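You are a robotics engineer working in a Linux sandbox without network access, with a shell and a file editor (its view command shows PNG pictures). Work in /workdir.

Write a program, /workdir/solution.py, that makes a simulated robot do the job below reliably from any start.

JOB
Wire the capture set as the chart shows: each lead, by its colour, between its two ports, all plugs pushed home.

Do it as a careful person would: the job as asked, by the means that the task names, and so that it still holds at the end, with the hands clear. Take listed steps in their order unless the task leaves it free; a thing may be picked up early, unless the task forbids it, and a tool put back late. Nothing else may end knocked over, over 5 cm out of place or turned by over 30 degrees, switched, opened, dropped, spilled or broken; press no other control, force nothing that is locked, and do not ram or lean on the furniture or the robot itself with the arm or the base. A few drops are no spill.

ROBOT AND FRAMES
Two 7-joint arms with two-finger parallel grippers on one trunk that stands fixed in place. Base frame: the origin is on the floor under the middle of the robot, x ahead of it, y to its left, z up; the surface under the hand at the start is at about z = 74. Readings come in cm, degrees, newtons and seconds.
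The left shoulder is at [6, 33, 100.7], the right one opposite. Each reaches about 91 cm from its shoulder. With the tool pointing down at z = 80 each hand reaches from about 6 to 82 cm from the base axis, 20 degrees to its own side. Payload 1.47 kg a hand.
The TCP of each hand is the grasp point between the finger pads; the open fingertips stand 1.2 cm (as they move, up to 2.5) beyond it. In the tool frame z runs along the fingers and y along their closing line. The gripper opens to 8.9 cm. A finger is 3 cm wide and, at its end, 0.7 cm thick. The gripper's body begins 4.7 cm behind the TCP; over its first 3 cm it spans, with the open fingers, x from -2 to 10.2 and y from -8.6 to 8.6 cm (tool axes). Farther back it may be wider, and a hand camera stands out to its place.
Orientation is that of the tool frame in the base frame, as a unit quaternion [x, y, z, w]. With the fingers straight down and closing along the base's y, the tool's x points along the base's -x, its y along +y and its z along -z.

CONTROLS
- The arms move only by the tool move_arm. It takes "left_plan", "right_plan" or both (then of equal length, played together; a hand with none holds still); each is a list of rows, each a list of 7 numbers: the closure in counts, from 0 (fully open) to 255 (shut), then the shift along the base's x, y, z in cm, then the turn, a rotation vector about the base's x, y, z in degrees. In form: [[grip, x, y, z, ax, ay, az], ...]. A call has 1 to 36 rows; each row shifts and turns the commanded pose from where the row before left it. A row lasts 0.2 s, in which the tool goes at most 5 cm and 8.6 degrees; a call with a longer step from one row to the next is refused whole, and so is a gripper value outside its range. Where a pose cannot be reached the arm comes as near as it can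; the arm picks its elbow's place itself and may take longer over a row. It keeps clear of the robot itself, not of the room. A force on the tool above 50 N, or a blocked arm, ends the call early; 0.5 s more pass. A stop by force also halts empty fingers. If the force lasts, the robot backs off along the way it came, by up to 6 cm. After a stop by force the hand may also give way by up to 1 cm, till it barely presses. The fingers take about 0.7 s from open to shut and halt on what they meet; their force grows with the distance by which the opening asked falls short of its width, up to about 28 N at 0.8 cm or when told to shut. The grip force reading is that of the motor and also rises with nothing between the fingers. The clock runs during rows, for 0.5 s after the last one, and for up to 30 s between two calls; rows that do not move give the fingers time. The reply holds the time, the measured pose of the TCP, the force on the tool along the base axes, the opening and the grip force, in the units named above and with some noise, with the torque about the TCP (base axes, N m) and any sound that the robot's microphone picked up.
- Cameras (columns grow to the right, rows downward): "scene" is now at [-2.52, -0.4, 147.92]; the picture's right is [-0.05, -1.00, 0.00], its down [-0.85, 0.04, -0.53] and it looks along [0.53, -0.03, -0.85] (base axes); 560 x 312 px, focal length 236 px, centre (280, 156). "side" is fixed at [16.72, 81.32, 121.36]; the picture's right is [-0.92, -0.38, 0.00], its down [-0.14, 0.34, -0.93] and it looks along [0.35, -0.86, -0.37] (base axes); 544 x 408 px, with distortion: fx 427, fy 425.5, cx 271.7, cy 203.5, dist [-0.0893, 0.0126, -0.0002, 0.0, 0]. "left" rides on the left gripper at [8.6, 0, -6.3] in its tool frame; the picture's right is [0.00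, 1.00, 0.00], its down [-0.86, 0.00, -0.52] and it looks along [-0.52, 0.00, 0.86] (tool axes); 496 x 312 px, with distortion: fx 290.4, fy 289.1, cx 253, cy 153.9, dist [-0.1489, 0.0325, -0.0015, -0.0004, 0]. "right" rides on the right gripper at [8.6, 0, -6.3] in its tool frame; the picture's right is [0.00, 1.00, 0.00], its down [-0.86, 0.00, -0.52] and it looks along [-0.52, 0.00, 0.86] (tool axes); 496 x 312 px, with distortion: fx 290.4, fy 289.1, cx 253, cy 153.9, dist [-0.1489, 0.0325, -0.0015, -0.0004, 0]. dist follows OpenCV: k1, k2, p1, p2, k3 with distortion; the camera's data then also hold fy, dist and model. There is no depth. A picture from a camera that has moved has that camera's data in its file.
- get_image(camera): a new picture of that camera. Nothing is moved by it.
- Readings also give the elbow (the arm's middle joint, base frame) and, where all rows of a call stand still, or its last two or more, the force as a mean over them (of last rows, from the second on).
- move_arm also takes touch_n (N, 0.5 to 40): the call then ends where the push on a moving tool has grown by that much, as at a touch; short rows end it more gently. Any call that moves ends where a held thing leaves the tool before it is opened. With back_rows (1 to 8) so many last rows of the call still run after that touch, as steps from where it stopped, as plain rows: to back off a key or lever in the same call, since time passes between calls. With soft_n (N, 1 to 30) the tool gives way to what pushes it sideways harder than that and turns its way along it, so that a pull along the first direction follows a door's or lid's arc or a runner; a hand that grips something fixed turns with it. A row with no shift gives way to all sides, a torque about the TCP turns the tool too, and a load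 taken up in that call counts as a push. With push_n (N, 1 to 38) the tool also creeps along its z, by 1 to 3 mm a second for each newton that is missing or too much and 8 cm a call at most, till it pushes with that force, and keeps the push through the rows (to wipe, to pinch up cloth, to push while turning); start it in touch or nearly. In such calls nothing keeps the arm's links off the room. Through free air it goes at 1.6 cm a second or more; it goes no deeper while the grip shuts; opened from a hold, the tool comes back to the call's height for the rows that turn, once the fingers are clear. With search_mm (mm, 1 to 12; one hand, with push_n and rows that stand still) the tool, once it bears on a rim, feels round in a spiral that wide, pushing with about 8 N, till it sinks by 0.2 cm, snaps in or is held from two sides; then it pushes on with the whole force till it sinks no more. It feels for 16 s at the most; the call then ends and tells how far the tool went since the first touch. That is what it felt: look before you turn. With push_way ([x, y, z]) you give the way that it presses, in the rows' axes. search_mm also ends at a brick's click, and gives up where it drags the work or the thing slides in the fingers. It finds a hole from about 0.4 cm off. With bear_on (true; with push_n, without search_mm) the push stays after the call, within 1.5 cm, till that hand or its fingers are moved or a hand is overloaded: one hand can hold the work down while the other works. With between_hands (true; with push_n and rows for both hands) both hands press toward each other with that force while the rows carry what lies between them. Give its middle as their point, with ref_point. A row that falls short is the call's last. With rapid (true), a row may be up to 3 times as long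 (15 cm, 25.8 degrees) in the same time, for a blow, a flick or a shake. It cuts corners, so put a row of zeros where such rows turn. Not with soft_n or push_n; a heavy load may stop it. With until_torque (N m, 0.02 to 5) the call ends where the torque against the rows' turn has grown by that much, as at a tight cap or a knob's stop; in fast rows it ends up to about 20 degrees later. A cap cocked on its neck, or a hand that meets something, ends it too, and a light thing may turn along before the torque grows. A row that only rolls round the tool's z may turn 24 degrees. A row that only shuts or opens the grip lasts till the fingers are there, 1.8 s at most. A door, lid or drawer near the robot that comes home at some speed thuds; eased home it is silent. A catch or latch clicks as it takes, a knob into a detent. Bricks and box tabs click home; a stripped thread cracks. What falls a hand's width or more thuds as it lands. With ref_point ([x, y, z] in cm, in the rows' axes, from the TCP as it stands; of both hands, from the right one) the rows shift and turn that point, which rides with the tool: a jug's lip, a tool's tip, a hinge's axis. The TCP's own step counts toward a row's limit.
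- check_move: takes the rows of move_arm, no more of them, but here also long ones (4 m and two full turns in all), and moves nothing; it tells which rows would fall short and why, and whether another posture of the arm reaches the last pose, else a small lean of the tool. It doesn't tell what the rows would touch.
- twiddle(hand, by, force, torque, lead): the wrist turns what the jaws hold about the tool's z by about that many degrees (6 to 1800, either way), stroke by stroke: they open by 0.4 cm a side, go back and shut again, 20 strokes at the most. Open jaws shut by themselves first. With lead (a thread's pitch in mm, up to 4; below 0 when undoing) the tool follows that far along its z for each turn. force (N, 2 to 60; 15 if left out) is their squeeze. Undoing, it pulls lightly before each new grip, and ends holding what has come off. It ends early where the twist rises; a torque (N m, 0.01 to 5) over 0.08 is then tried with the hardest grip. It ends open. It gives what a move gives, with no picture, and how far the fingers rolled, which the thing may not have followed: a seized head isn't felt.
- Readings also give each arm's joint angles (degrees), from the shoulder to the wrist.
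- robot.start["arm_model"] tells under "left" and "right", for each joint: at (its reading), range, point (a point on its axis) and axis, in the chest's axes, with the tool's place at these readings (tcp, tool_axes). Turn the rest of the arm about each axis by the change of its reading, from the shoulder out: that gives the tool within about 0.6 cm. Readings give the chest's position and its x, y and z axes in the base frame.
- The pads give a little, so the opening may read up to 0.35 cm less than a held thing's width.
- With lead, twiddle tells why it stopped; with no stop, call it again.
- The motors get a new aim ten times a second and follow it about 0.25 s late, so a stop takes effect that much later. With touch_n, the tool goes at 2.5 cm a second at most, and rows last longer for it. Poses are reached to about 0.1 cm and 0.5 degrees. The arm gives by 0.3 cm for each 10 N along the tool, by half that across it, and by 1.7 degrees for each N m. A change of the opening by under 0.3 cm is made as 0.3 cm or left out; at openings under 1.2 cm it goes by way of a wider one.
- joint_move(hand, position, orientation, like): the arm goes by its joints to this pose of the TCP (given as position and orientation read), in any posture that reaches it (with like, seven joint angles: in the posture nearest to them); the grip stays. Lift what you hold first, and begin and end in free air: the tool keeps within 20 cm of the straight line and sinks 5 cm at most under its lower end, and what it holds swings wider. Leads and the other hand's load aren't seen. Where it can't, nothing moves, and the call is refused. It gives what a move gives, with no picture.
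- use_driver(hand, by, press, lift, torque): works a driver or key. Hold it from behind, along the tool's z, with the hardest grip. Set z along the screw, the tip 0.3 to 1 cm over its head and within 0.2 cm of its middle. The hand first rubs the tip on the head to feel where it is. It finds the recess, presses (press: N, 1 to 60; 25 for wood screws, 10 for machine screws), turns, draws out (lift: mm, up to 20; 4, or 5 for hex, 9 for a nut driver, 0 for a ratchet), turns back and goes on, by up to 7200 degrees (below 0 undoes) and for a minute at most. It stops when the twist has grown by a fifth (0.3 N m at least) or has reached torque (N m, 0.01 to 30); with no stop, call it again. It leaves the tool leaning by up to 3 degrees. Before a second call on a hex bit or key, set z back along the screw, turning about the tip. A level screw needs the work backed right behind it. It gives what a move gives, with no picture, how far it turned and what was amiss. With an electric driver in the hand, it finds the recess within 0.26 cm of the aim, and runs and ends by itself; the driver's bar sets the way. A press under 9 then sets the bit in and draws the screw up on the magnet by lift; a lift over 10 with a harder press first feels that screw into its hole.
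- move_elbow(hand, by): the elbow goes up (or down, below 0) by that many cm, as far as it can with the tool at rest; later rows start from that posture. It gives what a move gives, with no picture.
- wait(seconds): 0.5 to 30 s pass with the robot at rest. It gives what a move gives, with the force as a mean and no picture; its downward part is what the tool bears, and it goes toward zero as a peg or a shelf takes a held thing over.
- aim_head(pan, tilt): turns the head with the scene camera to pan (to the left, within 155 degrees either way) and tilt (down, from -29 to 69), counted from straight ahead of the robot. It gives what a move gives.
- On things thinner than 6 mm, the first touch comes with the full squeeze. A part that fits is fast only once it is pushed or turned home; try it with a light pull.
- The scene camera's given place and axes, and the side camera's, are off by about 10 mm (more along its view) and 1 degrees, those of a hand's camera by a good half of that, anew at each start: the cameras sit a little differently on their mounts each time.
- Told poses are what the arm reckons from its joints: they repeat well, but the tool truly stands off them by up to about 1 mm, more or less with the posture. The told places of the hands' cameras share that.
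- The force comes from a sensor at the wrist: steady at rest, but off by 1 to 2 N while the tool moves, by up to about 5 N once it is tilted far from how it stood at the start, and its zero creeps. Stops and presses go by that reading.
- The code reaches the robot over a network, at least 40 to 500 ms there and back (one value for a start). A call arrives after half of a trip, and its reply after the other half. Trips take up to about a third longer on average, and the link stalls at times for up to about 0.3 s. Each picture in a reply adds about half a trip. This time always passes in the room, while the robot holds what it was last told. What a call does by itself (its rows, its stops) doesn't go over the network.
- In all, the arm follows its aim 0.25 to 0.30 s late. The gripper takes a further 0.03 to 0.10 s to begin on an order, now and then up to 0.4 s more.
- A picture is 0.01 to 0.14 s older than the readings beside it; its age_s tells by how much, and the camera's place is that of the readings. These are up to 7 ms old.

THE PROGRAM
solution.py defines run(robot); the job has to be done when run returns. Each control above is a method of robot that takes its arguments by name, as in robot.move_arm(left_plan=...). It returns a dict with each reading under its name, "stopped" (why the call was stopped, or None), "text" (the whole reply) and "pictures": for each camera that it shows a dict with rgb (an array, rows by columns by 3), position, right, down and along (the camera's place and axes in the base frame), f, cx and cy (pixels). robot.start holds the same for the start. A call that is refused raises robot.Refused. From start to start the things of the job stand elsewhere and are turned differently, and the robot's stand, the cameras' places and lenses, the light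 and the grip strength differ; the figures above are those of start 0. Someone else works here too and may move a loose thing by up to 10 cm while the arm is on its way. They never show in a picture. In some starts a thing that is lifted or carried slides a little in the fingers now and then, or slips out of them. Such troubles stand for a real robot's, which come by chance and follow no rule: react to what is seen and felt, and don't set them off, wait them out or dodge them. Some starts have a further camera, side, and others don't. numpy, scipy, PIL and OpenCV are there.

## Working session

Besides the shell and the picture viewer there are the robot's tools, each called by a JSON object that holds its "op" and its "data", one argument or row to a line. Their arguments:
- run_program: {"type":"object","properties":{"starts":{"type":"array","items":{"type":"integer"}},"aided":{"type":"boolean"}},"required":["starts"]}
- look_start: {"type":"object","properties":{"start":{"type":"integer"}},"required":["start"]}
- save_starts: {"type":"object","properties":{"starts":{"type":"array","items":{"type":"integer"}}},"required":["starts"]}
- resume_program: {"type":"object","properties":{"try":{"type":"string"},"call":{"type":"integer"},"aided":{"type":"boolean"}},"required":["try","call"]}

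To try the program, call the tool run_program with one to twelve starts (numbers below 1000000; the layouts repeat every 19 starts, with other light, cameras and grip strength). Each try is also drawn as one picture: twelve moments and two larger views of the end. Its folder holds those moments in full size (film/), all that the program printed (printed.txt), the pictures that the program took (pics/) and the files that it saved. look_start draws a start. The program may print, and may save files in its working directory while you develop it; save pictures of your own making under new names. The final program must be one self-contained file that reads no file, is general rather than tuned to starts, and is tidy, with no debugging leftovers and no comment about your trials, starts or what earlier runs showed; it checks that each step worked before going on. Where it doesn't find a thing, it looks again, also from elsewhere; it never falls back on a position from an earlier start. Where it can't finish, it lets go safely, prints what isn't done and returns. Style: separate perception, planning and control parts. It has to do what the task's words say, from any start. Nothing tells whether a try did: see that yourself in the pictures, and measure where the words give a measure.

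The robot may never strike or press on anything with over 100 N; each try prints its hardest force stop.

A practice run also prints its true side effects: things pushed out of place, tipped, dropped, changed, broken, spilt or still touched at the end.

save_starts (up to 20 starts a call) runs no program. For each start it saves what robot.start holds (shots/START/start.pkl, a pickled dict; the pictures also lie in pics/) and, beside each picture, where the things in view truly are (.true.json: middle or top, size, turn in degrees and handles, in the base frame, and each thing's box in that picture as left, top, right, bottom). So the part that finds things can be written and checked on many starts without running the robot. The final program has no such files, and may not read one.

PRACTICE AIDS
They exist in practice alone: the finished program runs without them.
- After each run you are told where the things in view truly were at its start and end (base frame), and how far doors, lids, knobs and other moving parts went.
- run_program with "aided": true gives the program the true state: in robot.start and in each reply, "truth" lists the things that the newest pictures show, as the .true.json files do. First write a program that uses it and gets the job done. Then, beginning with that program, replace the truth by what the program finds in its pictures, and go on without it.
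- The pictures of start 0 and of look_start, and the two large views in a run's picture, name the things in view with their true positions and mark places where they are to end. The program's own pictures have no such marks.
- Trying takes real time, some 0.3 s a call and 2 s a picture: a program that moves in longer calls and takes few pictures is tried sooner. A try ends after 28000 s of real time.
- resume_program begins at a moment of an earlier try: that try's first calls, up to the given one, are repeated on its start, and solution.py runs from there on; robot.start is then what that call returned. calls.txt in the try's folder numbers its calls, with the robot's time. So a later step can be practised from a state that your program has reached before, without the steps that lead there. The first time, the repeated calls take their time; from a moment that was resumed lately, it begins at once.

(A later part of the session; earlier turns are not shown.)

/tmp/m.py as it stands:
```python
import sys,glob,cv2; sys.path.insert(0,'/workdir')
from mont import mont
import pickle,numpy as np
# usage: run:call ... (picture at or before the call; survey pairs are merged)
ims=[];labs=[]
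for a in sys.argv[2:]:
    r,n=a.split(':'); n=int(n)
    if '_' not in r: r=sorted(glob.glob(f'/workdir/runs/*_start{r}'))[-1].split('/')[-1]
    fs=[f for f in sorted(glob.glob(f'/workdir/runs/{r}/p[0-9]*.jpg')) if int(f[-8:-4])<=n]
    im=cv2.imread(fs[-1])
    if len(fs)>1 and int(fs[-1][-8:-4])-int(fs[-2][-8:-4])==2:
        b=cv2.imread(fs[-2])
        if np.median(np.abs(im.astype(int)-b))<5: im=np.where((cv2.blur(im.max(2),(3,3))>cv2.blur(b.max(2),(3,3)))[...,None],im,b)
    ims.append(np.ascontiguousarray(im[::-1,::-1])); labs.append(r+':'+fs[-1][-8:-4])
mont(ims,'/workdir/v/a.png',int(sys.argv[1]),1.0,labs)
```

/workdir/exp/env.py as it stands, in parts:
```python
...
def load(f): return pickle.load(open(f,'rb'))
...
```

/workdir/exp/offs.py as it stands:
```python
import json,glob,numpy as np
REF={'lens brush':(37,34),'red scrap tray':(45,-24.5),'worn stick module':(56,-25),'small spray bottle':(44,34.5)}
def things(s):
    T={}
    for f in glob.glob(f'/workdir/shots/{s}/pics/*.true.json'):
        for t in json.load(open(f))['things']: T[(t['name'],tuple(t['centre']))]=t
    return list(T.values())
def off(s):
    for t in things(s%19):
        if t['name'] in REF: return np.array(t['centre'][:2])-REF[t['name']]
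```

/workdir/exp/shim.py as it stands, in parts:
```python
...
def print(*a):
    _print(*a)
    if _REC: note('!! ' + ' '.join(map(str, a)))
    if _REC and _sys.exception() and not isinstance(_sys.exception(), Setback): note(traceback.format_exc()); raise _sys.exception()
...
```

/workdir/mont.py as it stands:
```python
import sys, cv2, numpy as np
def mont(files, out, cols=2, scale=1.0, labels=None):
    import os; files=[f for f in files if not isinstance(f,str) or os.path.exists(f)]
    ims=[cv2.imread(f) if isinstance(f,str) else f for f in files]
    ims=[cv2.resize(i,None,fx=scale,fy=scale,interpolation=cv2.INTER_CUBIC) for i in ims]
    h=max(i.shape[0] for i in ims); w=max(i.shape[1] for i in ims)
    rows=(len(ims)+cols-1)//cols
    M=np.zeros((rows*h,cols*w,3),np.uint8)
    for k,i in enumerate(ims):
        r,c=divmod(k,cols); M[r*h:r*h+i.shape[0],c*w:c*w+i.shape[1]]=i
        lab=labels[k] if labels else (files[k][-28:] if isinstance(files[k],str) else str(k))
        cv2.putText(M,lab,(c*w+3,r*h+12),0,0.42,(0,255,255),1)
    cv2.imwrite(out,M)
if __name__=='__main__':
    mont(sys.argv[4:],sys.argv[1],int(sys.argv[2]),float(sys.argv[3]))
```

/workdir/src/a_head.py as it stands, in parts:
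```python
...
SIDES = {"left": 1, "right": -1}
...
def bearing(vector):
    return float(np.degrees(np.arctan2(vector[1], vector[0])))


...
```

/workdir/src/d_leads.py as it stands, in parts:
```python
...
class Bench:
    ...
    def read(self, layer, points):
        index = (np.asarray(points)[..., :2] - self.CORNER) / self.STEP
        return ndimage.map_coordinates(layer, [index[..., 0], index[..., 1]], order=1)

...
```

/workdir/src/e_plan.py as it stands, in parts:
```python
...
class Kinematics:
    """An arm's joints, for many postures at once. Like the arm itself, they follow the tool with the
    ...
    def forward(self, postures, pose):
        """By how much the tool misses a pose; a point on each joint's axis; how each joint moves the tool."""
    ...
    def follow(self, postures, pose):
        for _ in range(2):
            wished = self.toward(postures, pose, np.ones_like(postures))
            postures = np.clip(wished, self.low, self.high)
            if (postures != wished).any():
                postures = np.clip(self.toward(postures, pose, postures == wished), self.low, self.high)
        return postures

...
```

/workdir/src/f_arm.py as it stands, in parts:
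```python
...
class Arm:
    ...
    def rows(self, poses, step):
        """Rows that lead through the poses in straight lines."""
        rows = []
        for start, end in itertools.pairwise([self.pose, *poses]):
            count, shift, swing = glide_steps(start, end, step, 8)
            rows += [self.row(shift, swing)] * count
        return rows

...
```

View /workdir/v/a.png

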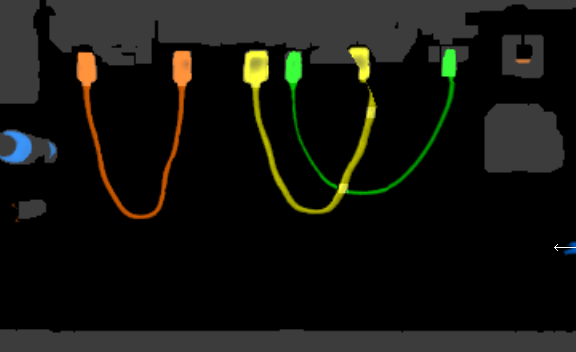

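{"op": "run_program", "data": {
  "starts": [38,43,45,48,56,50,52,40,41,44,47,51],
  "aided": true
}}

```text
start 38: the program ran to its end; ended at 775 s after 473 calls; force stops 0; side effects: none; picture: runs/026_start38/film.png
truly, at the start (base frame, cm): orange lead middle [36.4, 4.2, 74.3]; orange plug middle [47.9, 3.9, 74.5], turned -103.0 degrees; orange plug middle [46.8, -0.7, 74.5], turned -103.0 degrees; blue lead middle [32.0, -12.0, 74.3]; blue plug middle [43.1, -8.8, 74.6], turned -86.0 degrees; blue plug middle [43.4, -13.6, 74.6], turned -86.0 degrees; yellow lead middle [33.7, 20.9, 74.3]; yellow plug middle [45.0, 23.2, 74.6], turned -90.0 degrees; yellow plug middle [45.0, 18.5, 74.6], turned -90.0 degrees; green lead middle [43.9, 14.5, 74.5]; green plug middle [52.0, 21.9, 74.6], turned -103.0 degrees; green plug middle [51.0, 17.2, 74.6], turned -101.0 degrees; red scrap tray middle [45.0, -24.5, 75.0], turned -90.0 degrees; lens brush middle [37.0, 34.0, 78.4], turned -90.0 degrees; small spray bottle middle [44.0, 34.5, 79.3], turned -90.0 degrees; worn stick module middle [56.0, -25.0, 76.0], turned -90.0 degrees
truly, at the end (base frame, cm): orange lead middle [43.0, 23.2, 75.7]; orange plug middle [53.9, 28.4, 77.2], turned -89.0 degrees; orange plug middle [53.9, 17.5, 77.2], turned -90.0 degrees; blue lead middle [42.9, 18.6, 75.8]; blue plug middle [53.9, 23.6, 77.2], turned -90.0 degrees; blue plug middle [53.9, 13.3, 77.2], turned -90.0 degrees; yellow lead middle [43.1, 2.4, 75.6]; yellow plug middle [53.9, 9.1, 77.2], turned -90.0 degrees; yellow plug middle [53.9, -4.3, 77.2], turned -90.0 degrees; green lead middle [47.9, -7.9, 75.9]; green plug middle [54.2, -14.5, 77.2], turned -90.0 degrees; green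 plug middle [54.2, 4.9, 77.2], turned -90.0 degrees
Done: all plugs were seen home in their ports.
end 775.1 473

start 43: the program ran to its end; ended at 401 s after 148 calls; force stops 0; side effects: none; picture: runs/026_start43/film.png
truly, at the start (base frame, cm): orange lead middle [30.1, 0.5, 74.3]; orange plug middle [38.2, 8.7, 74.5], turned -57.0 degrees; orange plug middle [40.8, 4.6, 74.5], turned -57.0 degrees; blue lead middle [30.1, -8.4, 74.3]; blue plug middle [41.6, -6.5, 74.6], turned -91.0 degrees; blue plug middle [41.2, -11.2, 74.6], turned -97.0 degrees; yellow lead middle [31.0, 34.9, 74.3]; yellow plug middle [42.5, 33.8, 74.6], turned -107.0 degrees; yellow plug middle [41.1, 29.2, 74.6], turned -107.0 degrees; green lead middle [34.4, 16.4, 74.3]; green plug middle [43.9, 23.3, 74.6], turned -66.0 degrees; green plug middle [45.9, 19.0, 74.6], turned -66.0 degrees; lens brush middle [32.0, 39.0, 78.4], turned -90.0 degrees; small spray bottle middle [39.0, 39.5, 79.3], turned -90.0 degrees; red scrap tray middle [40.0, -19.5, 75.0], turned -90.0 degrees; worn stick module middle [51.0, -20.0, 76.0], turned -90.0 degrees
truly, at the end (base frame, cm): orange lead middle [30.1, 0.5, 74.3]; orange plug middle [38.3, 8.7, 74.5], turned -57.0 degrees; orange plug middle [40.8, 4.6, 74.5], turned -57.0 degrees; blue lead middle [30.1, -8.4, 74.3]; blue plug middle [41.6, -6.5, 74.6], turned -91.0 degrees; blue plug middle [41.2, -11.2, 74.6], turned -97.0 degrees; yellow lead middle [31.0, 34.9, 74.3]; yellow plug middle [42.5, 33.8, 74.6], turned -107.0 degrees; yellow plug middle [41.1, 29.2, 74.6], turned -107.0 degrees; green lead middle [38.2, 11.8, 78.8]; green plug middle [28.7, 15.7, 74.8], turned -86.0 degrees; green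 plug middle [30.4, 8.5, 74.7], turned -111.0 degrees
Setback: the right hand did not get where it was sent: stopped in row 27 (right hand): the arm was blocked (upper arm on something outside); the commanded pose is now the measured one.
Setback: the lead is not where it was seen.
Setback: the lead is not where it was seen.
Setback: the lead is not where it was seen.
Setback: the lead is not where it was seen.
Setback: the lead is not where it was seen.
Not done: these leads are not wired: orange, blue, yellow, green.
end 400.7 148

start 45: the program ran to its end; ended at 948 s after 498 calls; force stops 0; side effects: none; picture: runs/026_start45/film.png
truly, at the start (base frame, cm): orange lead middle [43.9, 3.7, 74.3]; orange plug middle [54.4, 8.4, 74.5], turned -78.0 degrees; orange plug middle [55.4, 3.7, 74.5], turned -78.0 degrees; blue lead middle [42.5, -6.6, 74.3]; blue plug middle [53.8, -4.5, 74.6], turned -92.0 degrees; blue plug middle [53.7, -9.3, 74.6], turned -92.0 degrees; yellow lead middle [33.3, 18.8, 74.3]; yellow plug middle [44.3, 22.2, 74.6], turned -85.0 degrees; yellow plug middle [44.7, 17.5, 74.6], turned -85.0 degrees; green lead middle [43.0, 20.3, 74.8]; green plug middle [54.1, 23.3, 74.6], turned -86.0 degrees; green plug middle [54.5, 18.5, 74.6], turned -86.0 degrees; lens brush middle [42.0, 39.0, 78.4], turned -90.0 degrees; small spray bottle middle [49.0, 39.5, 79.3], turned -90.0 degrees; duster middle [41.4, 54.3, 76.1], its own corners [[33.3, 59.2, 74.3], [40.1, 53.7, 74.1], [37.3, 49.5, 76.2], [49.2, 65.3, 74.1]], 28% lying open; red scrap tray middle [50.0, -19.5, 75.0], turned -90.0 degrees
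truly, at the end (base frame, cm): orange lead middle [48.0, 28.1, 75.5]; orange plug middle [58.9, 33.4, 77.2], turned -90.0 degrees; orange plug middle [58.9, 22.5, 77.1], turned -90.0 degrees; blue lead middle [47.9, 23.7, 75.8]; blue plug middle [58.9, 28.6, 77.2], turned -90.0 degrees; blue plug middle [58.9, 18.3, 77.2], turned -90.0 degrees; yellow lead middle [48.1, 7.7, 75.6]; yellow plug middle [58.9, 14.1, 77.1], turned -90.0 degrees; yellow plug middle [58.9, 0.7, 77.2], turned -90.0 degrees; green lead middle [48.8, 0.1, 75.8]; green plug middle [59.2, 9.9, 77.2], turned -90.0 degrees; green plug middle [59.2, -9.5, 77.2], turned -90.0 degrees
Done: all plugs were seen home in their ports.
end 948.2 498

start 48: the program ran to its end; ended at 952 s after 589 calls; force stops 0; side effects: none; picture: runs/026_start48/film.png
truly, at the start (base frame, cm): orange lead middle [24.1, -1.2, 74.3]; orange plug middle [35.1, 2.2, 74.5], turned -85.0 degrees; orange plug middle [35.5, -2.6, 74.5], turned -85.0 degrees; blue lead middle [27.3, -24.3, 74.3]; blue plug middle [36.8, -17.8, 74.6], turned -67.0 degrees; blue plug middle [38.6, -22.2, 74.6], turned -67.0 degrees; yellow lead middle [32.9, 19.9, 74.3]; yellow plug middle [44.6, 18.5, 74.6], turned -114.0 degrees; yellow plug middle [42.6, 14.1, 74.6], turned -114.0 degrees; green lead middle [36.0, -0.4, 74.5]; green plug middle [47.7, -0.8, 74.6], turned -106.0 degrees; green plug middle [46.4, -5.5, 74.6], turned -106.0 degrees; small spray bottle middle [39.0, 24.5, 79.3], turned -90.0 degrees; lens brush middle [32.0, 24.0, 78.4], turned -90.0 degrees; red scrap tray middle [40.0, -34.5, 75.0], turned -90.0 degrees; worn stick module middle [51.0, -35.0, 76.0], turned -90.0 degrees
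truly, at the end (base frame, cm): orange lead middle [38.0, 13.0, 75.7]; orange plug middle [48.9, 18.4, 77.2], turned -90.0 degrees; orange plug middle [48.9, 7.5, 77.2], turned -90.0 degrees; blue lead middle [37.9, 8.6, 75.8]; blue plug middle [48.9, 13.6, 77.2], turned -90.0 degrees; blue plug middle [48.9, 3.3, 77.2], turned -90.0 degrees; yellow lead middle [38.2, -8.0, 75.6]; yellow plug middle [48.9, -0.9, 77.2], turned -90.0 degrees; yellow plug middle [48.9, -14.3, 77.2], turned -90.0 degrees; green lead middle [38.8, -14.9, 75.6]; green plug middle [49.0, -5.1, 77.2], turned -89.0 degrees; green plug middle [49.2, -24.5, 77.2], turned -90.0 degrees
Setback: the yellow plug does not go into its port.
Setback: the yellow plug does not go into its port.
Done: all plugs were seen home in their ports.
end 952.1 589

start 56: the program ran to its end; ended at 1231 s after 658 calls; force stops 1, the hardest at 50 N; side effects: none; picture: runs/026_start56/film.png
truly, at the start (base frame, cm): orange lead middle [45.1, 8.8, 74.8]; orange plug middle [55.8, 5.0, 74.5], turned -122.0 degrees; orange plug middle [53.3, 0.9, 74.5], turned -122.0 degrees; blue lead middle [34.8, -4.4, 74.3]; blue plug middle [46.4, -4.8, 74.6], turned -104.0 degrees; blue plug middle [45.2, -9.5, 74.6], turned -104.0 degrees; yellow lead middle [40.2, 16.0, 74.4]; yellow plug middle [48.9, 23.7, 74.6], turned -62.0 degrees; yellow plug middle [51.2, 19.6, 74.6], turned -62.0 degrees; green lead middle [39.2, 12.3, 74.4]; green plug middle [50.7, 13.5, 74.6], turned -95.0 degrees; green plug middle [50.8, 10.0, 74.6], turned -90.0 degrees; red scrap tray middle [50.0, -24.5, 75.0], turned -90.0 degrees; lens brush middle [42.0, 34.0, 78.4], turned -90.0 degrees; small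 spray bottle middle [49.0, 34.5, 79.3], turned -90.0 degrees; worn stick module middle [61.0, -25.0, 76.0], turned -90.0 degrees
truly, at the end (base frame, cm): orange lead middle [47.9, 23.2, 76.2]; orange plug middle [58.9, 28.4, 77.2], turned -90.0 degrees; orange plug middle [58.9, 17.5, 77.2], turned -90.0 degrees; blue lead middle [47.9, 18.6, 75.6]; blue plug middle [58.9, 23.6, 77.2], turned -90.0 degrees; blue plug middle [58.9, 13.3, 77.2], turned -90.0 degrees; yellow lead middle [48.2, 2.7, 75.6]; yellow plug middle [58.9, 9.1, 77.2], turned -90.0 degrees; yellow plug middle [58.9, -4.3, 77.2], turned -90.0 degrees; green lead middle [48.8, -4.8, 75.8]; green plug middle [59.2, 4.9, 77.2], turned -90.0 degrees; green plug middle [59.2, -14.5, 77.2], turned -90.0 degrees
Setback: the right hand did not get where it was sent: stopped in row 28 (right hand): the force on the tool passed its limit at 50 N (the readings are from after the stop); the commanded pose is now the measured one.
Done: all plugs were seen home in their ports.
end 1231.2 658

start 50: the program ran to its end; ended at 1448 s after 833 calls; force stops 0; side effects: none; picture: runs/026_start50/film.png
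truly, at the start (base frame, cm): orange lead middle [34.1, -1.5, 74.4]; orange plug middle [43.0, 4.1, 74.5], turned -77.0 degrees; orange plug middle [46.2, 0.6, 74.5], turned -74.0 degrees; blue lead middle [33.5, -6.9, 74.4]; blue plug middle [44.7, -10.2, 74.6], turned -122.0 degrees; blue plug middle [42.2, -14.4, 74.6], turned -117.0 degrees; yellow lead middle [33.3, 17.3, 74.3]; yellow plug middle [43.7, 22.7, 74.6], turned -71.0 degrees; yellow plug middle [44.5, 18.5, 74.6], turned -74.0 degrees; green lead middle [32.6, 11.7, 74.4]; green plug middle [44.2, 11.2, 74.6], turned -102.0 degrees; green plug middle [43.7, 8.4, 74.6], turned -97.0 degrees; small spray bottle middle [39.0, 34.5, 79.3], turned -90.0 degrees; caddy middle [54.5, 47.2, 75.4], turned -90.0 degrees; lens brush middle [32.0, 34.0, 78.4], turned -90.0 degrees; duster middle [31.4, 49.3, 76.1], its own corners [[23.3, 54.2, 74.3], [30.1, 48.7, 74.1], [27.3, 44.5, 76.2], [39.2, 60.3, 74.1]], 28% lying open
truly, at the end (base frame, cm): orange lead middle [38.0, 23.0, 75.6]; orange plug middle [48.9, 28.4, 77.1], turned -90.0 degrees; orange plug middle [48.9, 17.5, 77.2], turned -90.0 degrees; blue lead middle [37.9, 18.6, 75.6]; blue plug middle [48.9, 23.6, 77.2], turned -90.0 degrees; blue plug middle [48.9, 13.3, 77.2], turned -90.0 degrees; yellow lead middle [38.1, 2.5, 75.6]; yellow plug middle [48.9, 9.1, 77.2], turned -90.0 degrees; yellow plug middle [48.9, -4.3, 77.2], turned -90.0 degrees; green lead middle [38.8, -4.7, 75.8]; green plug middle [49.2, 4.9, 77.2], turned -90.0 degrees; green plug middle [49.2, -14.5, 77.2], turned -90.0 degrees
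Setback: the fingers did not get the cable alone.
Setback: the fingers did not get the cable alone.
Setback: the green plug does not go into its port.
Done: all plugs were seen home in their ports.
end 1448.2 833

start 52: the program ran to its end; ended at 754 s after 452 calls; force stops 0; side effects: none; picture: runs/026_start52/film.png
truly, at the start (base frame, cm): orange lead middle [31.2, -7.7, 74.4]; orange plug middle [42.7, -3.6, 74.5], turned -84.0 degrees; orange plug middle [41.9, -8.7, 74.6], turned -76.0 degrees; blue lead middle [32.3, -11.0, 74.3]; blue plug middle [43.4, -14.3, 74.6], turned -117.0 degrees; blue plug middle [40.9, -18.7, 74.6], turned -122.0 degrees; yellow lead middle [30.7, 13.2, 74.3]; yellow plug middle [39.3, 20.9, 74.6], turned -60.0 degrees; yellow plug middle [41.7, 16.7, 74.6], turned -60.0 degrees; green lead middle [37.5, 11.7, 75.0]; green plug middle [47.8, 16.0, 74.6], turned -114.0 degrees; green plug middle [45.8, 11.7, 74.6], turned -114.0 degrees; small spray bottle middle [39.0, 29.5, 79.3], turned -90.0 degrees; lens brush middle [32.0, 29.0, 78.4], turned -90.0 degrees; red scrap tray middle [40.0, -29.5, 75.0], turned -90.0 degrees; worn stick module middle [51.0, -30.0, 76.0], turned -90.0 degrees
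truly, at the end (base frame, cm): orange lead middle [38.0, 18.1, 75.6]; orange plug middle [48.9, 23.4, 77.2], turned -90.0 degrees; orange plug middle [48.9, 12.5, 77.2], turned -90.0 degrees; blue lead middle [37.9, 13.6, 75.8]; blue plug middle [48.9, 18.6, 77.2], turned -90.0 degrees; blue plug middle [48.9, 8.3, 77.2], turned -90.0 degrees; yellow lead middle [38.1, -2.4, 75.6]; yellow plug middle [48.9, 4.1, 77.2], turned -90.0 degrees; yellow plug middle [48.9, -9.3, 77.2], turned -90.0 degrees; green lead middle [42.3, -10.6, 75.7]; green plug middle [49.2, -19.5, 77.2], turned -90.0 degrees; green plug middle [49.2, -0.1, 77.2], turned -90.0 degrees
Done: all plugs were seen home in their ports.
end 754.2 452

start 40: the program ran to its end; ended at 1980 s after 941 calls; force stops 0; side effects: none; picture: runs/026_start40/film.png
truly, at the start (base frame, cm): orange lead middle [26.6, -4.3, 74.3]; orange plug middle [37.8, -6.9, 74.5], turned -115.0 degrees; orange plug middle [35.7, -11.2, 74.5], turned -115.0 degrees; blue lead middle [30.4, -26.8, 74.3]; blue plug middle [39.3, -19.5, 74.6], turned -62.0 degrees; blue plug middle [41.5, -23.7, 74.6], turned -62.0 degrees; yellow lead middle [28.7, 12.7, 74.3]; yellow plug middle [38.4, 19.0, 74.6], turned -69.0 degrees; yellow plug middle [40.1, 14.5, 74.6], turned -69.0 degrees; green lead middle [35.0, -6.5, 74.4]; green plug middle [46.5, -8.7, 74.6], turned -112.0 degrees; green plug middle [44.7, -13.2, 74.6], turned -112.0 degrees; small spray bottle middle [39.0, 24.5, 79.3], turned -90.0 degrees; lens brush middle [32.0, 24.0, 78.4], turned -90.0 degrees; worn stick module middle [51.0, -35.0, 76.0], turned -90.0 degrees; red scrap tray middle [40.0, -34.5, 75.0], turned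 -90.0 degrees
truly, at the end (base frame, cm): orange lead middle [38.0, 13.0, 75.6]; orange plug middle [48.9, 18.4, 77.2], turned -90.0 degrees; orange plug middle [48.9, 7.5, 77.2], turned -90.0 degrees; blue lead middle [37.9, 8.6, 75.8]; blue plug middle [48.9, 13.6, 77.2], turned -90.0 degrees; blue plug middle [48.9, 3.3, 77.2], turned -90.0 degrees; yellow lead middle [38.1, -7.5, 75.6]; yellow plug middle [48.9, -0.9, 77.2], turned -90.0 degrees; yellow plug middle [48.9, -14.3, 77.2], turned -90.0 degrees; green lead middle [38.9, -14.9, 75.5]; green plug middle [49.2, -5.1, 77.2], turned -90.0 degrees; green plug middle [49.2, -24.5, 77.2], turned -90.0 degrees
Done: all plugs were seen home in their ports.
end 1979.8 941

start 41: the program ran to its end; ended at 802 s after 419 calls; force stops 0; side effects: none; picture: runs/026_start41/film.png
truly, at the start (base frame, cm): orange lead middle [33.2, -6.6, 74.3]; orange plug middle [42.2, 0.6, 74.5], turned -63.0 degrees; orange plug middle [44.3, -3.7, 74.5], turned -63.0 degrees; blue lead middle [34.9, -17.7, 74.3]; blue plug middle [46.2, -15.0, 74.6], turned -89.0 degrees; blue plug middle [46.3, -19.8, 74.6], turned -89.0 degrees; yellow lead middle [32.0, 24.2, 74.3]; yellow plug middle [43.0, 20.7, 74.6], turned -119.0 degrees; yellow plug middle [40.7, 16.6, 74.6], turned -119.0 degrees; green lead middle [28.3, 8.2, 74.3]; green plug middle [40.0, 9.4, 74.6], turned -96.0 degrees; green plug middle [39.5, 4.6, 74.6], turned -96.0 degrees; red scrap tray middle [40.0, -29.5, 75.0], turned -90.0 degrees; worn stick module middle [51.0, -30.0, 76.0], turned -90.0 degrees; pink parts holder middle [51.0, -30.0, 74.5], turned -90.0 degrees; lens brush middle [32.0, 29.0, 78.4],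 turned -90.0 degrees
truly, at the end (base frame, cm): orange lead middle [38.0, 18.0, 75.7]; orange plug middle [48.9, 23.4, 77.2], turned -90.0 degrees; orange plug middle [48.9, 12.5, 77.2], turned -90.0 degrees; blue lead middle [37.9, 13.5, 75.8]; blue plug middle [48.9, 18.6, 77.2], turned -90.0 degrees; blue plug middle [48.9, 8.3, 77.2], turned -90.0 degrees; yellow lead middle [38.1, -2.7, 75.6]; yellow plug middle [48.9, 4.1, 77.2], turned -90.0 degrees; yellow plug middle [49.0, -9.3, 77.2], turned -90.0 degrees; green lead middle [38.8, -9.7, 75.9]; green plug middle [49.2, -0.1, 77.2], turned -90.0 degrees; green plug middle [49.2, -19.5, 77.2], turned -90.0 degrees
Done: all plugs were seen home in their ports.
end 801.7 419

start 44: the program ran to its end; ended at 901 s after 574 calls; force stops 0; side effects: none; picture: runs/026_start44/film.png
truly, at the start (base frame, cm): orange lead middle [32.7, -8.9, 74.5]; orange plug middle [43.7, -4.6, 74.5], turned -82.0 degrees; orange plug middle [43.9, -9.3, 74.5], turned -82.0 degrees; blue lead middle [36.0, -15.9, 74.4]; blue plug middle [47.0, -18.3, 74.6], turned -114.0 degrees; blue plug middle [45.4, -22.9, 74.6], turned -117.0 degrees; yellow lead middle [36.0, 14.0, 74.3]; yellow plug middle [47.5, 12.7, 74.6], turned -109.0 degrees; yellow plug middle [45.9, 8.1, 74.6], turned -109.0 degrees; green lead middle [38.1, 0.1, 74.3]; green plug middle [49.3, 3.9, 74.6], turned -83.0 degrees; green plug middle [49.9, -0.9, 74.6], turned -83.0 degrees; small spray bottle middle [44.0, 24.5, 79.3], turned -90.0 degrees; lens brush middle [37.0, 24.0, 78.4], turned -90.0 degrees; red scrap tray middle [45.0, -34.5, 75.0], turned -90.0 degrees; duster middle [36.4, 39.3, 76.1], its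 own corners [[28.3, 44.2, 74.3], [35.1, 38.7, 74.1], [32.3, 34.5, 76.2], [44.2, 50.3, 74.1]], 28% lying open
truly, at the end (base frame, cm): orange lead middle [43.0, 12.8, 75.7]; orange plug middle [53.9, 18.4, 77.2], turned -89.0 degrees; orange plug middle [53.9, 7.5, 77.2], turned -90.0 degrees; blue lead middle [42.9, 8.4, 75.8]; blue plug middle [53.9, 13.6, 77.2], turned -90.0 degrees; blue plug middle [53.9, 3.3, 77.2], turned -90.0 degrees; yellow lead middle [43.1, -7.5, 75.6]; yellow plug middle [53.9, -0.9, 77.2], turned -90.0 degrees; yellow plug middle [53.9, -14.3, 77.2], turned -90.0 degrees; green lead middle [43.9, -14.8, 75.6]; green plug middle [54.2, -5.1, 77.2], turned -90.0 degrees; green plug middle [54.2, -24.5, 77.2], turned -90.0 degrees
Done: all plugs were seen home in their ports.
end 900.6 574

start 47: the program ran to its end; ended at 768 s after 470 calls; force stops 0; side effects: none; picture: runs/026_start47/film.png
truly, at the start (base frame, cm): orange lead middle [41.1, 7.9, 74.3]; orange plug middle [52.4, 5.2, 74.5], turned -112.0 degrees; orange plug middle [50.2, 1.0, 74.5], turned -118.0 degrees; blue lead middle [38.4, -1.8, 74.3]; blue plug middle [49.5, -5.0, 74.6], turned -118.0 degrees; blue plug middle [47.3, -9.2, 74.6], turned -118.0 degrees; yellow lead middle [38.7, 24.8, 74.3]; yellow plug middle [49.8, 28.2, 74.6], turned -85.0 degrees; yellow plug middle [50.2, 23.4, 74.6], turned -85.0 degrees; green lead middle [36.7, 14.9, 74.4]; green plug middle [48.1, 18.8, 74.6], turned -81.0 degrees; green plug middle [48.2, 14.1, 74.6], turned -82.0 degrees; lens brush middle [37.0, 34.0, 78.4], turned -90.0 degrees; small spray bottle middle [44.0, 34.5, 79.3], turned -90.0 degrees; red scrap tray middle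 [45.0, -24.5, 75.0], turned -90.0 degrees; worn stick module middle [56.0, -25.0, 76.0], turned -90.0 degrees
truly, at the end (base frame, cm): orange lead middle [43.0, 23.0, 75.5]; orange plug middle [53.9, 28.4, 77.1], turned -90.0 degrees; orange plug middle [53.9, 17.5, 77.2], turned -90.0 degrees; blue lead middle [42.9, 18.7, 75.8]; blue plug middle [53.9, 23.6, 77.2], turned -90.0 degrees; blue plug middle [53.9, 13.3, 77.2], turned -90.0 degrees; yellow lead middle [43.1, 2.4, 75.6]; yellow plug middle [53.9, 9.1, 77.2], turned -90.0 degrees; yellow plug middle [53.9, -4.3, 77.2], turned -90.0 degrees; green lead middle [43.9, -4.8, 75.6]; green plug middle [54.2, 4.9, 77.2], turned -90.0 degrees; green plug middle [54.2, -14.5, 77.2], turned -90.0 degrees
Done: all plugs were seen home in their ports.
end 768.0 470

start 51: the program ran to its end; ended at 1008 s after 501 calls; force stops 0; side effects: none; picture: runs/026_start51/film.png
truly, at the start (base frame, cm): orange lead middle [33.6, -2.8, 74.4]; orange plug middle [44.3, -7.3, 74.5], turned -126.0 degrees; orange plug middle [41.4, -11.2, 74.6], turned -125.0 degrees; blue lead middle [40.9, -9.5, 74.3]; blue plug middle [51.8, -13.1, 74.6], turned -120.0 degrees; blue plug middle [49.4, -17.3, 74.6], turned -120.0 degrees; yellow lead middle [34.5, 21.3, 74.3]; yellow plug middle [45.6, 18.0, 74.6], turned -120.0 degrees; yellow plug middle [43.3, 13.9, 74.6], turned -120.0 degrees; green lead middle [41.2, 12.6, 74.4]; green plug middle [52.6, 10.4, 74.6], turned -111.0 degrees; green plug middle [50.9, 5.9, 74.6], turned -111.0 degrees; small spray bottle middle [44.0, 24.5, 79.3], turned -90.0 degrees; lens brush middle [37.0, 24.0, 78.4], turned -90.0 degrees; red scrap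 tray middle [45.0, -34.5, 75.0], turned -90.0 degrees; caddy middle [59.5, 37.2, 75.4], turned -90.0 degrees
truly, at the end (base frame, cm): orange lead middle [43.0, 13.2, 75.6]; orange plug middle [53.9, 18.4, 77.2], turned -90.0 degrees; orange plug middle [53.9, 7.5, 77.2], turned -90.0 degrees; blue lead middle [42.9, 8.6, 75.6]; blue plug middle [53.9, 13.6, 77.2], turned -90.0 degrees; blue plug middle [53.9, 3.3, 77.2], turned -90.0 degrees; yellow lead middle [43.1, -7.5, 75.7]; yellow plug middle [53.9, -0.9, 77.2], turned -90.0 degrees; yellow plug middle [54.0, -14.3, 77.2], turned -90.0 degrees; green lead middle [43.9, -14.6, 75.5]; green plug middle [54.2, -5.1, 77.2], turned -90.0 degrees; green plug middle [54.2, -24.5, 77.2], turned -90.0 degrees
Setback: the right hand did not get where it was sent: out of reach.
Done: all plugs were seen home in their ports.
end 1007.4 501
```

```bash
cd /workdir; cut -c1-210 runs/026_start43/notes.txt | head -30; python3 /tmp/m.py 3 43:62 43:70 43:75 43:85 43:100 43:148
```

```text
  52   79.9 face 50.05 table 73.87 z 77.18 y [33.39 28.59 22.49 18.29 14.09  9.89  0.69 -9.51]
  56   87.0 survey o:[[38, 8, 30], [40, 4, 30]] b:[[41, -7, 0], [41, -12, -12]] y:[[41, 30, -12], [42, 34, -18]] g:[[44, 23, 24], [46, 19, 24]]
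  56   87.0 10.48 3021 g@27,-17,-90 o@22,20,0 y~16,4 y@22,4,0 O Y b@22,12,0 B g@22,2,0 G
  56   87.0 == MOVE g@27,-17,-90
  60  110.2 pinch right [27.74 13.5  74.17] 115.49 2.20 0.00 -0.19
  63  118.6 down [0.01 0.03 0.1 ]
  65  121.3 gap 0.32
  67  131.2 STOP stopped in row 27 (right hand): the arm was blocked (upper arm on something outside); the commanded pose is now the measured one
  72  159.2 !! Setback: the right hand did not get where it was sent: stopped in row 27 (right hand): the arm was blocked (upper arm on something outside); the commanded pose is now the measured one.
  80  173.9 survey o:[[38, 8, 36], [40, 4, 36]] b:[[41, -11, -6], [41, -7, 0]] y:[[41, 29, -18], [42, 34, -18]] g:[[31, 8, 156], [29, 16, -174]]
  83  178.1 cross ('green', 'orange') {('green', 'orange')}
  83  178.1 15.46 3929 g@27,-17,-90 o@22,20,0 y~16,4 y@22,4,0 O Y b@22,12,0 B g@22,2,0 G
  83  178.1 == MOVE g@27,-17,-90
  87  207.9 !! Setback: the lead is not where it was seen.
  93  217.7 survey o:[[38, 8, 30], [40, 4, 30]] b:[[41, -7, 0], [41, -11, -12]] y:[[41, 29, -18], [42, 34, -18]] g:[[31, 8, 156], [29, 16, -174]]
  97  223.7 cross ('green', 'orange') {('green', 'orange')}
  97  223.7 11.47 3202 g~16,4 g@27,-17,-90 o@22,20,0 y~16,4 y@22,4,0 O Y b@22,12,0 B g@22,2,0 G
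  97  223.7 == MOVE g~16,4
 101  247.8 !! Setback: the lead is not where it was seen.
 107  257.4 survey o:[[38, 8, 30], [40, 4, 36]] b:[[41, -11, -6], [41, -7, 0]] y:[[41, 29, -18], [42, 34, -18]] g:[[31, 8, 156], [29, 16, -174]]
 111  263.4 cross ('green', 'orange') {('green', 'orange')}
 111  263.4 18.46 7840 g@27,-17,-90 o@22,20,0 y~16,4 y@22,4,0 O Y b@22,12,0 B g@22,2,0 G
 111  263.4 == MOVE g@27,-17,-90
 115  300.4 !! Setback: the lead is not where it was seen.
 121  310.0 survey o:[[38, 8, 36], [40, 4, 30]] b:[[41, -7, 0], [41, -11, -6]] y:[[41, 29, -18], [42, 34, -18]] g:[[31, 8, 156], [29, 16, -174]]
 125  315.8 cross ('green', 'orange') {('green', 'orange')}
 125  315.8 12.52 3131 g~16,0 g@27,-17,-90 o@22,20,0 y~16,4 y@22,4,0 O Y b@22,12,0 B g@22,2,0 G
 125  315.8 == MOVE g~16,0
 130  344.4 !! Setback: the lead is not where it was seen.
 138  359.8 survey o:[[40, 4, 30], [38, 8, 36]] b:[[41, -12, -12], [41, -7, 0]] y:[[41, 29, -18], [42, 34, -12]] g:[[31, 8, 156], [29, 16, -180]]
```

View /workdir/runs/026_start43/film.png

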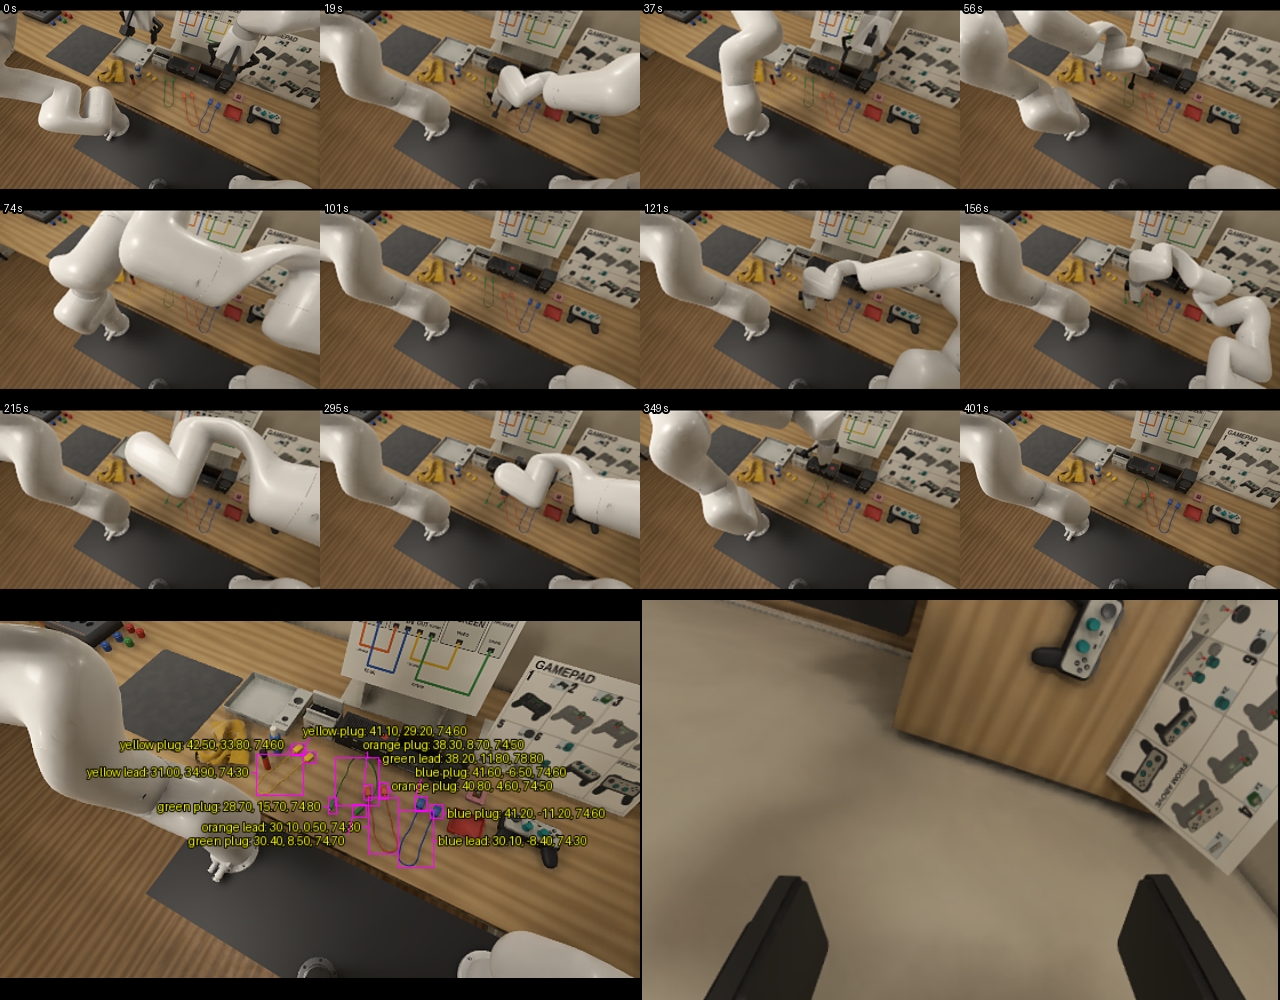

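```bash
cd /workdir && cat > /tmp/el.py <<'E'
exec(open('/workdir/exp/env.py').read())
np.set_printoptions(precision=1,suppress=True,linewidth=200)
run=sys.argv[1]; st,calls=load(f'/workdir/runs/{run}/record.pkl')
for a,b in zip(sys.argv[2::2],sys.argv[3::2]):
  print()
  for n in range(int(a),int(b)+1):
    name,k,r=calls[n-1]
    if name not in('move_arm','joint_move') or isinstance(r,str): continue
    s=k.get('hand') or ('left' if 'left_plan' in k else 'right')
    R=Rotation.from_quat(r[s+'_orientation']); yaw=bearing(-R.apply([1,0,0]))
    print(n,name[0],s[0],len(k.get(s+'_plan',[])),np.array(r[s+'_position']),round(yaw),'elb',np.array(r[s+'_elbow']),np.array(r[s+'_joint angles']).round().astype(int),np.array(r[s+'_contact_force']).round(),(r['stopped'] or '')[:40])
E
python3 /tmp/el.py 026_start43 57 73; grep -B4 -A6 "STOP" runs/026_start56/notes.txt | cut -c1-180; grep -B4 -A3 "out of reach" runs/026_start51/notes.txt | cut -c1-180
```

```text
57 j l 0 [ 27.1  41.9 136. ] 70 elb [  3.3  33.7 130.3] [  -5  -15  -10   58   -4  137 -128] [ 0.  0. -0.] 
58 j r 0 [27.9 13.6 92.8] 116 elb [ 18.8 -26.8 126.8] [  6  23  66 110 -24  63 145] [ 0. -0. -0.] 
59 m r 4 [27.9 13.6 84.4] 116 elb [ 22.  -25.  124.5] [ 12  30  58 115 -33  53 152] [-0. -0. -0.] 
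61 m r 2 [27.9 13.6 84.4] 116 elb [ 21.9 -25.1 124.6] [ 12  30  58 115 -33  53 152] [-0. -0. -0.] 
62 m r 3 [27.7 13.4 78.9] 115 elb [ 23.6 -23.3 122.7] [ 17  36  51 116 -38  47 156] [ 0. -0.  0.] 
63 m r 16 [27.8 13.5 76.5] 115 elb [ 24.6 -22.5 121.4] [ 19  39  49 116 -42  45 158] [-0. -0. -0.] stopped in row 15 (right hand): the forc
64 m r 1 [27.8 13.4 76.6] 115 elb [ 24.5 -22.6 121.5] [ 19  38  49 116 -42  45 158] [ 0. -0.  0.] 
65 m r 2 [27.8 13.4 76.6] 115 elb [ 24.5 -22.6 121.5] [ 19  38  49 116 -42  45 158] [ 0. -0.  0.] 
66 m r 15 [ 37.9  18.  101.9] 115 elb [ 22.6 -21.5 122.6] [ 22  36  55  72 -29  85 138] [ 0. -0. -1.] 
67 m r 36 [ 29.  -22.5 101.9] -50 elb [ 20.9 -58.1 106.6] [-66  86 140 140 -46 116 -44] [ 0. -0. -0.] stopped in row 27 (right hand): the arm 
68 m r 4 [ 28.9 -22.5 101.9] -50 elb [ 20.9 -58.1 106.6] [-66  86 140 140 -46 116 -44] [ 0. -0. -1.] 
69 m r 22 [ 27.9  11.8 101.9] 108 elb [ 33.  -20.5 102.2] [  18   94  135   97  -90  135 -176] [ 0. -0. -0.] 
70 m r 36 [28.4 11.5 92.7] 107 elb [ 34.4 -24.3  99.2] [   8   98  122  104  -88  124 -175] [ 0.  0. -0.] 
71 m r 36 [29.2 10.5 83.3] 104 elb [ 35.2 -28.2  97.6] [   0   99  107  109  -88  112 -176] [ 0.  0. -0.] 
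72 m r 13 [29.6 10.1 80.4] 103 elb [ 35.4 -29.2  97.7] [  -3   98  102  110  -88  108 -175] [-0. -0.  0.] 
73 m r 1 [29.6 10.1 80.4] 103 elb [ 35.4 -29.2  97.7] [  -3   98  102  110  -88  108 -175] [ 0. -0.  0.] 
 107  200.6 == MOVE y@37,-18,-90
 112  219.4 pinch right [32.43 20.87 74.22] 72.41 2.20 1.00 0.17
 115  226.6 down [0.   0.05 0.09]
 117  228.8 gap 0.32
 121  248.6 STOP stopped in row 28 (right hand): the force on the tool passed its limit at 50 N (the readings are from after the stop); the commanded pose is now the measured one
 121  248.6 !! Setback: the right hand did not get where it was sent: stopped in row 28 (right hand): the force on the tool passed its limit at 50 N (the readings are from after th
 153  298.6 survey o:[[54, -3, 0], [44, -5, -24]] b:[[45, -10, -6], [46, -6, -6]] y:[[42, -34, -72], [33, -34, -78]] g:[[35, -19, 72], [39, -19, 78]]
 156  302.9 cross ('blue', 'orange') {('blue', 'orange')}
 160  311.3 cross ('green', 'yellow') {('yellow', 'green'), ('green', 'yellow')}
 160  311.3 22.66 13903 b@32,19,0 B o@32,13,0 O y~16,-4 y@32,-1,0 Y g@32,-3,0 G
 160  311.3 == MOVE b@32,19,0
 429  896.2 seat 0.01 -0.05 0.30 0.02
 429  896.2 truth [([53.45, -0.9, 77.2], 0.0, 89), ([45.29, -20.08, 74.6], -46.0, 90)]
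 435  906.9 survey y:[[45, -20, -48], [55, 0, 6]]
 435  906.9 == PLUG yellow [ 45.3 -20.1] -48 -> -14.3
 438  914.6 !! Setback: the right hand did not get where it was sent: out of reach.
 445  923.1 survey y:[[46, -20, -48], [55, -1, 6]]
 445  923.1 == PLUG yellow [ 45.6 -20.4] -48 -> -14.3
 451  931.9 stereo 13 0.00
```

```bash
cd /workdir && python3 /tmp/el.py 026_start56 116 124;  python3 /tmp/el.py 026_start51 436 439; cat > /tmp/k1.py <<'E'
exec(open('/workdir/exp/env.py').read())
np.set_printoptions(precision=1,suppress=True,linewidth=200)
for run in sorted(glob.glob('/workdir/runs/02[46]_start*')):
    st,calls=load(run+'/record.pkl'); K={s:Kinematics(s,st) for s in SIDES}; prev=st
    for n,(name,k,r) in enumerate(calls,1):
        if isinstance(r,str) or 'left_position' not in r: continue
        if name=='move_arm':
            s='left' if 'left_plan' in k else 'right'; rows=np.array(k[s+'_plan'])
            if np.linalg.norm(rows[:,1:4].sum(0))>12 and not r['stopped'] or 'blocked' in str(r['stopped']):
                if r['stopped']: rows=rows[:27]
                p=np.array(prev[s+'_position']); R=Rotation.from_quat(prev[s+'_orientation']); q=np.array([prev[s+'_joint angles']])
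                for row in rows:
                    p=p+row[1:4]; R=Rotation.from_rotvec(row[4:],degrees=True)*R; q=K[s].follow(q,(p,R))
                e=K[s].forward(q,(p,R))[1][0,3]; d=np.linalg.norm(e-r[s+'_elbow'])
                if d>5 or abs(r[s+'_elbow'][1])>50: print(run[-11:],n,s[0],'%.0f'%d,'from',np.round(prev[s+'_joint angles']).astype(int),'model',q[0].round().astype(int),e.round(),'true',np.round(r[s+'_joint angles']).astype(int),np.round(r[s+'_elbow']))
        prev=r
E
python3 /tmp/k1.py | cut -c1-220
```

```text
116 m r 1 [32.4 20.9 76.7] 72 elb [ 15.3 -12.3 119.9] [ 66  40  -3  95   3  45 170] [-0. -0. -0.] 
117 m r 2 [32.4 20.9 76.7] 72 elb [ 15.3 -12.3 119.9] [ 66  40  -3  95   3  45 170] [-0. -0. -0.] 
118 m r 16 [ 43.2  21.5 102.9] 72 elb [ 19.9 -12.1 116.8] [ 58  47  -5  38   4  95 162] [ 0. -0. -1.] 
119 m r 36 [ 36.7 -34.5 103. ] -27 elb [ -3.4 -48.8 124.1] [  49  -46  -37  136  -26   84 -129] [-0. -0. -0.] 
120 m r 4 [ 36.7 -34.5 103. ] -27 elb [ -3.4 -48.7 124.1] [  49  -46  -37  136  -26   84 -129] [-0. -0. -0.] 
121 m r 28 [ 36.6 -17.6  77.7] -26 elb [ 10.6 -31.  130. ] [  74   -1  -47  155   -1   25 -127] [0. 0. 1.] stopped in row 28 (right hand): the forc
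122 m r 1 [ 36.5 -17.6  77.7] -26 elb [ 10.6 -31.  130. ] [  74   -1  -47  155   -1   25 -127] [ 0. -0.  0.] 
123 m r 2 [ 36.6 -17.6  77.7] -26 elb [ 10.6 -31.1 130.1] [  74   -1  -47  155   -1   25 -126] [-0. -0.  1.] 
124 m r 8 [ 36.5 -17.7  92.9] -26 elb [  4.7 -43.5 128.5] [  66  -28  -37  145  -19   60 -111] [-0. -1.  0.] 

436 j r 0 [ 54.5 -10.9  93. ] -48 elb [ 16.2 -27.1 128.1] [  34   13   -8  107   -4   58 -104] [0. 0. 0.] 
437 m r 4 [ 55.1 -10.3  88.2] -48 elb [ 17.3 -26.4 127.4] [  33   16   -7  113   -4   47 -103] [ 3.  2. 18.] 
438 m r 2 [ 55.1 -10.3  88.2] -48 elb [ 17.5 -26.4 127.4] [  32   16   -7  112   -4   48 -104] [ 7.  6. 33.] 
439 m r 1 [ 55.1 -10.3  88.2] -48 elb [ 17.4 -26.4 127.4] [  32   16   -7  112   -4   48 -104] [ 7.  6. 33.] 
024_start21 71 r 0 from [ 38 -63 -22 146 -19  95 -25] model [ 31 -59 -87 160 -76  62 -43] [-13. -50. 116.] true [ 31 -60 -87 160 -76  63 -43] [-13. -51. 116.]
024_start23 253 l 0 from [ 121  -28 -102  150  -60   34 -106] model [  80  -44  -80  145  -57   55 -139] [  8.  53. 122.] true [  80  -45  -80  145  -58   55 -138] [  8.  54. 122.]
024_start29 127 r 12 from [-40 -35  59 121  30  80  88] model [-17 -47  85 162  70  51  88] [-13. -22. 121.] true [ -7 -24  73 165  48  31 102] [ -4. -27. 128.]
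024_start31 78 r 0 from [ 46 -56 -16 141 -13  94 -69] model [ 31 -59 -84 166 -76  62 -90] [-13. -50. 116.] true [ 31 -60 -84 166 -76  62 -91] [-13. -50. 116.]
026_start38 250 l 0 from [ 121  -32  -80  140  -45   51 -126] model [ 100  -40  -80  145  -54   52 -139] [ 14.  50. 124.] true [ 100  -40  -80  144  -54   53 -139] [ 14.  50. 124.]
026_start40 70 r 0 from [ 53  12   9  94  -2  74 135] model [ 41 -67 -27 148 -25  95  31] [-11. -51. 117.] true [ 41 -66 -27 148 -25  95  31] [-11. -51. 117.]
026_start40 71 r 1 from [ 41 -66 -27 148 -25  95  31] model [ 32 -66 -88 159 -79  69  13] [-14. -51. 113.] true [ 31 -68 -88 159 -80  70  13] [-15. -52. 112.]
026_start41 61 r 1 from [ 46   1  12 107   0  72 142] model [ 47 -64 -23 149 -21  93  24] [ -9. -52. 118.] true [ 48 -65 -24 149 -21  93  25] [ -9. -52. 118.]
026_start41 62 r 0 from [ 48 -65 -24 149 -21  93  25] model [ 31 -65 -85 166 -79  67   5] [-14. -51. 113.] true [ 31 -66 -85 166 -79  67   5] [-14. -51. 113.]
026_start43 67 r 3 from [ 22  36  55  72 -29  85 138] model [-68  91 142 141 -45 121 -59] [ 20. -59. 104.] true [-66  86 140 140 -46 116 -44] [ 21. -58. 107.]
026_start43 75 r 5 from [  -3   98  102  110  -88  108 -175] model [   8   98  123  101  -86  127 -173] [ 35. -25.  99.] true [   2   88  113  102  -76  116 -174] [ 35. -27. 104.]
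026_start45 417 l 19 from [ -21    1   44  135   -4   39 -160] model [ -37    2   44  139   -6   35 -173] [ 12.  33. 130.] true [ -82   38   91  136  -52   52 -143] [ 14.  50. 124.]
026_start50 100 r 0 from [  62  -27  -44  169  -32   36 -137] model [  60  -48  -31  157  -24   68 -137] [ -1. -51. 124.] true [  60  -48  -31  157  -24   68 -138] [ -1. -50. 124.]
```

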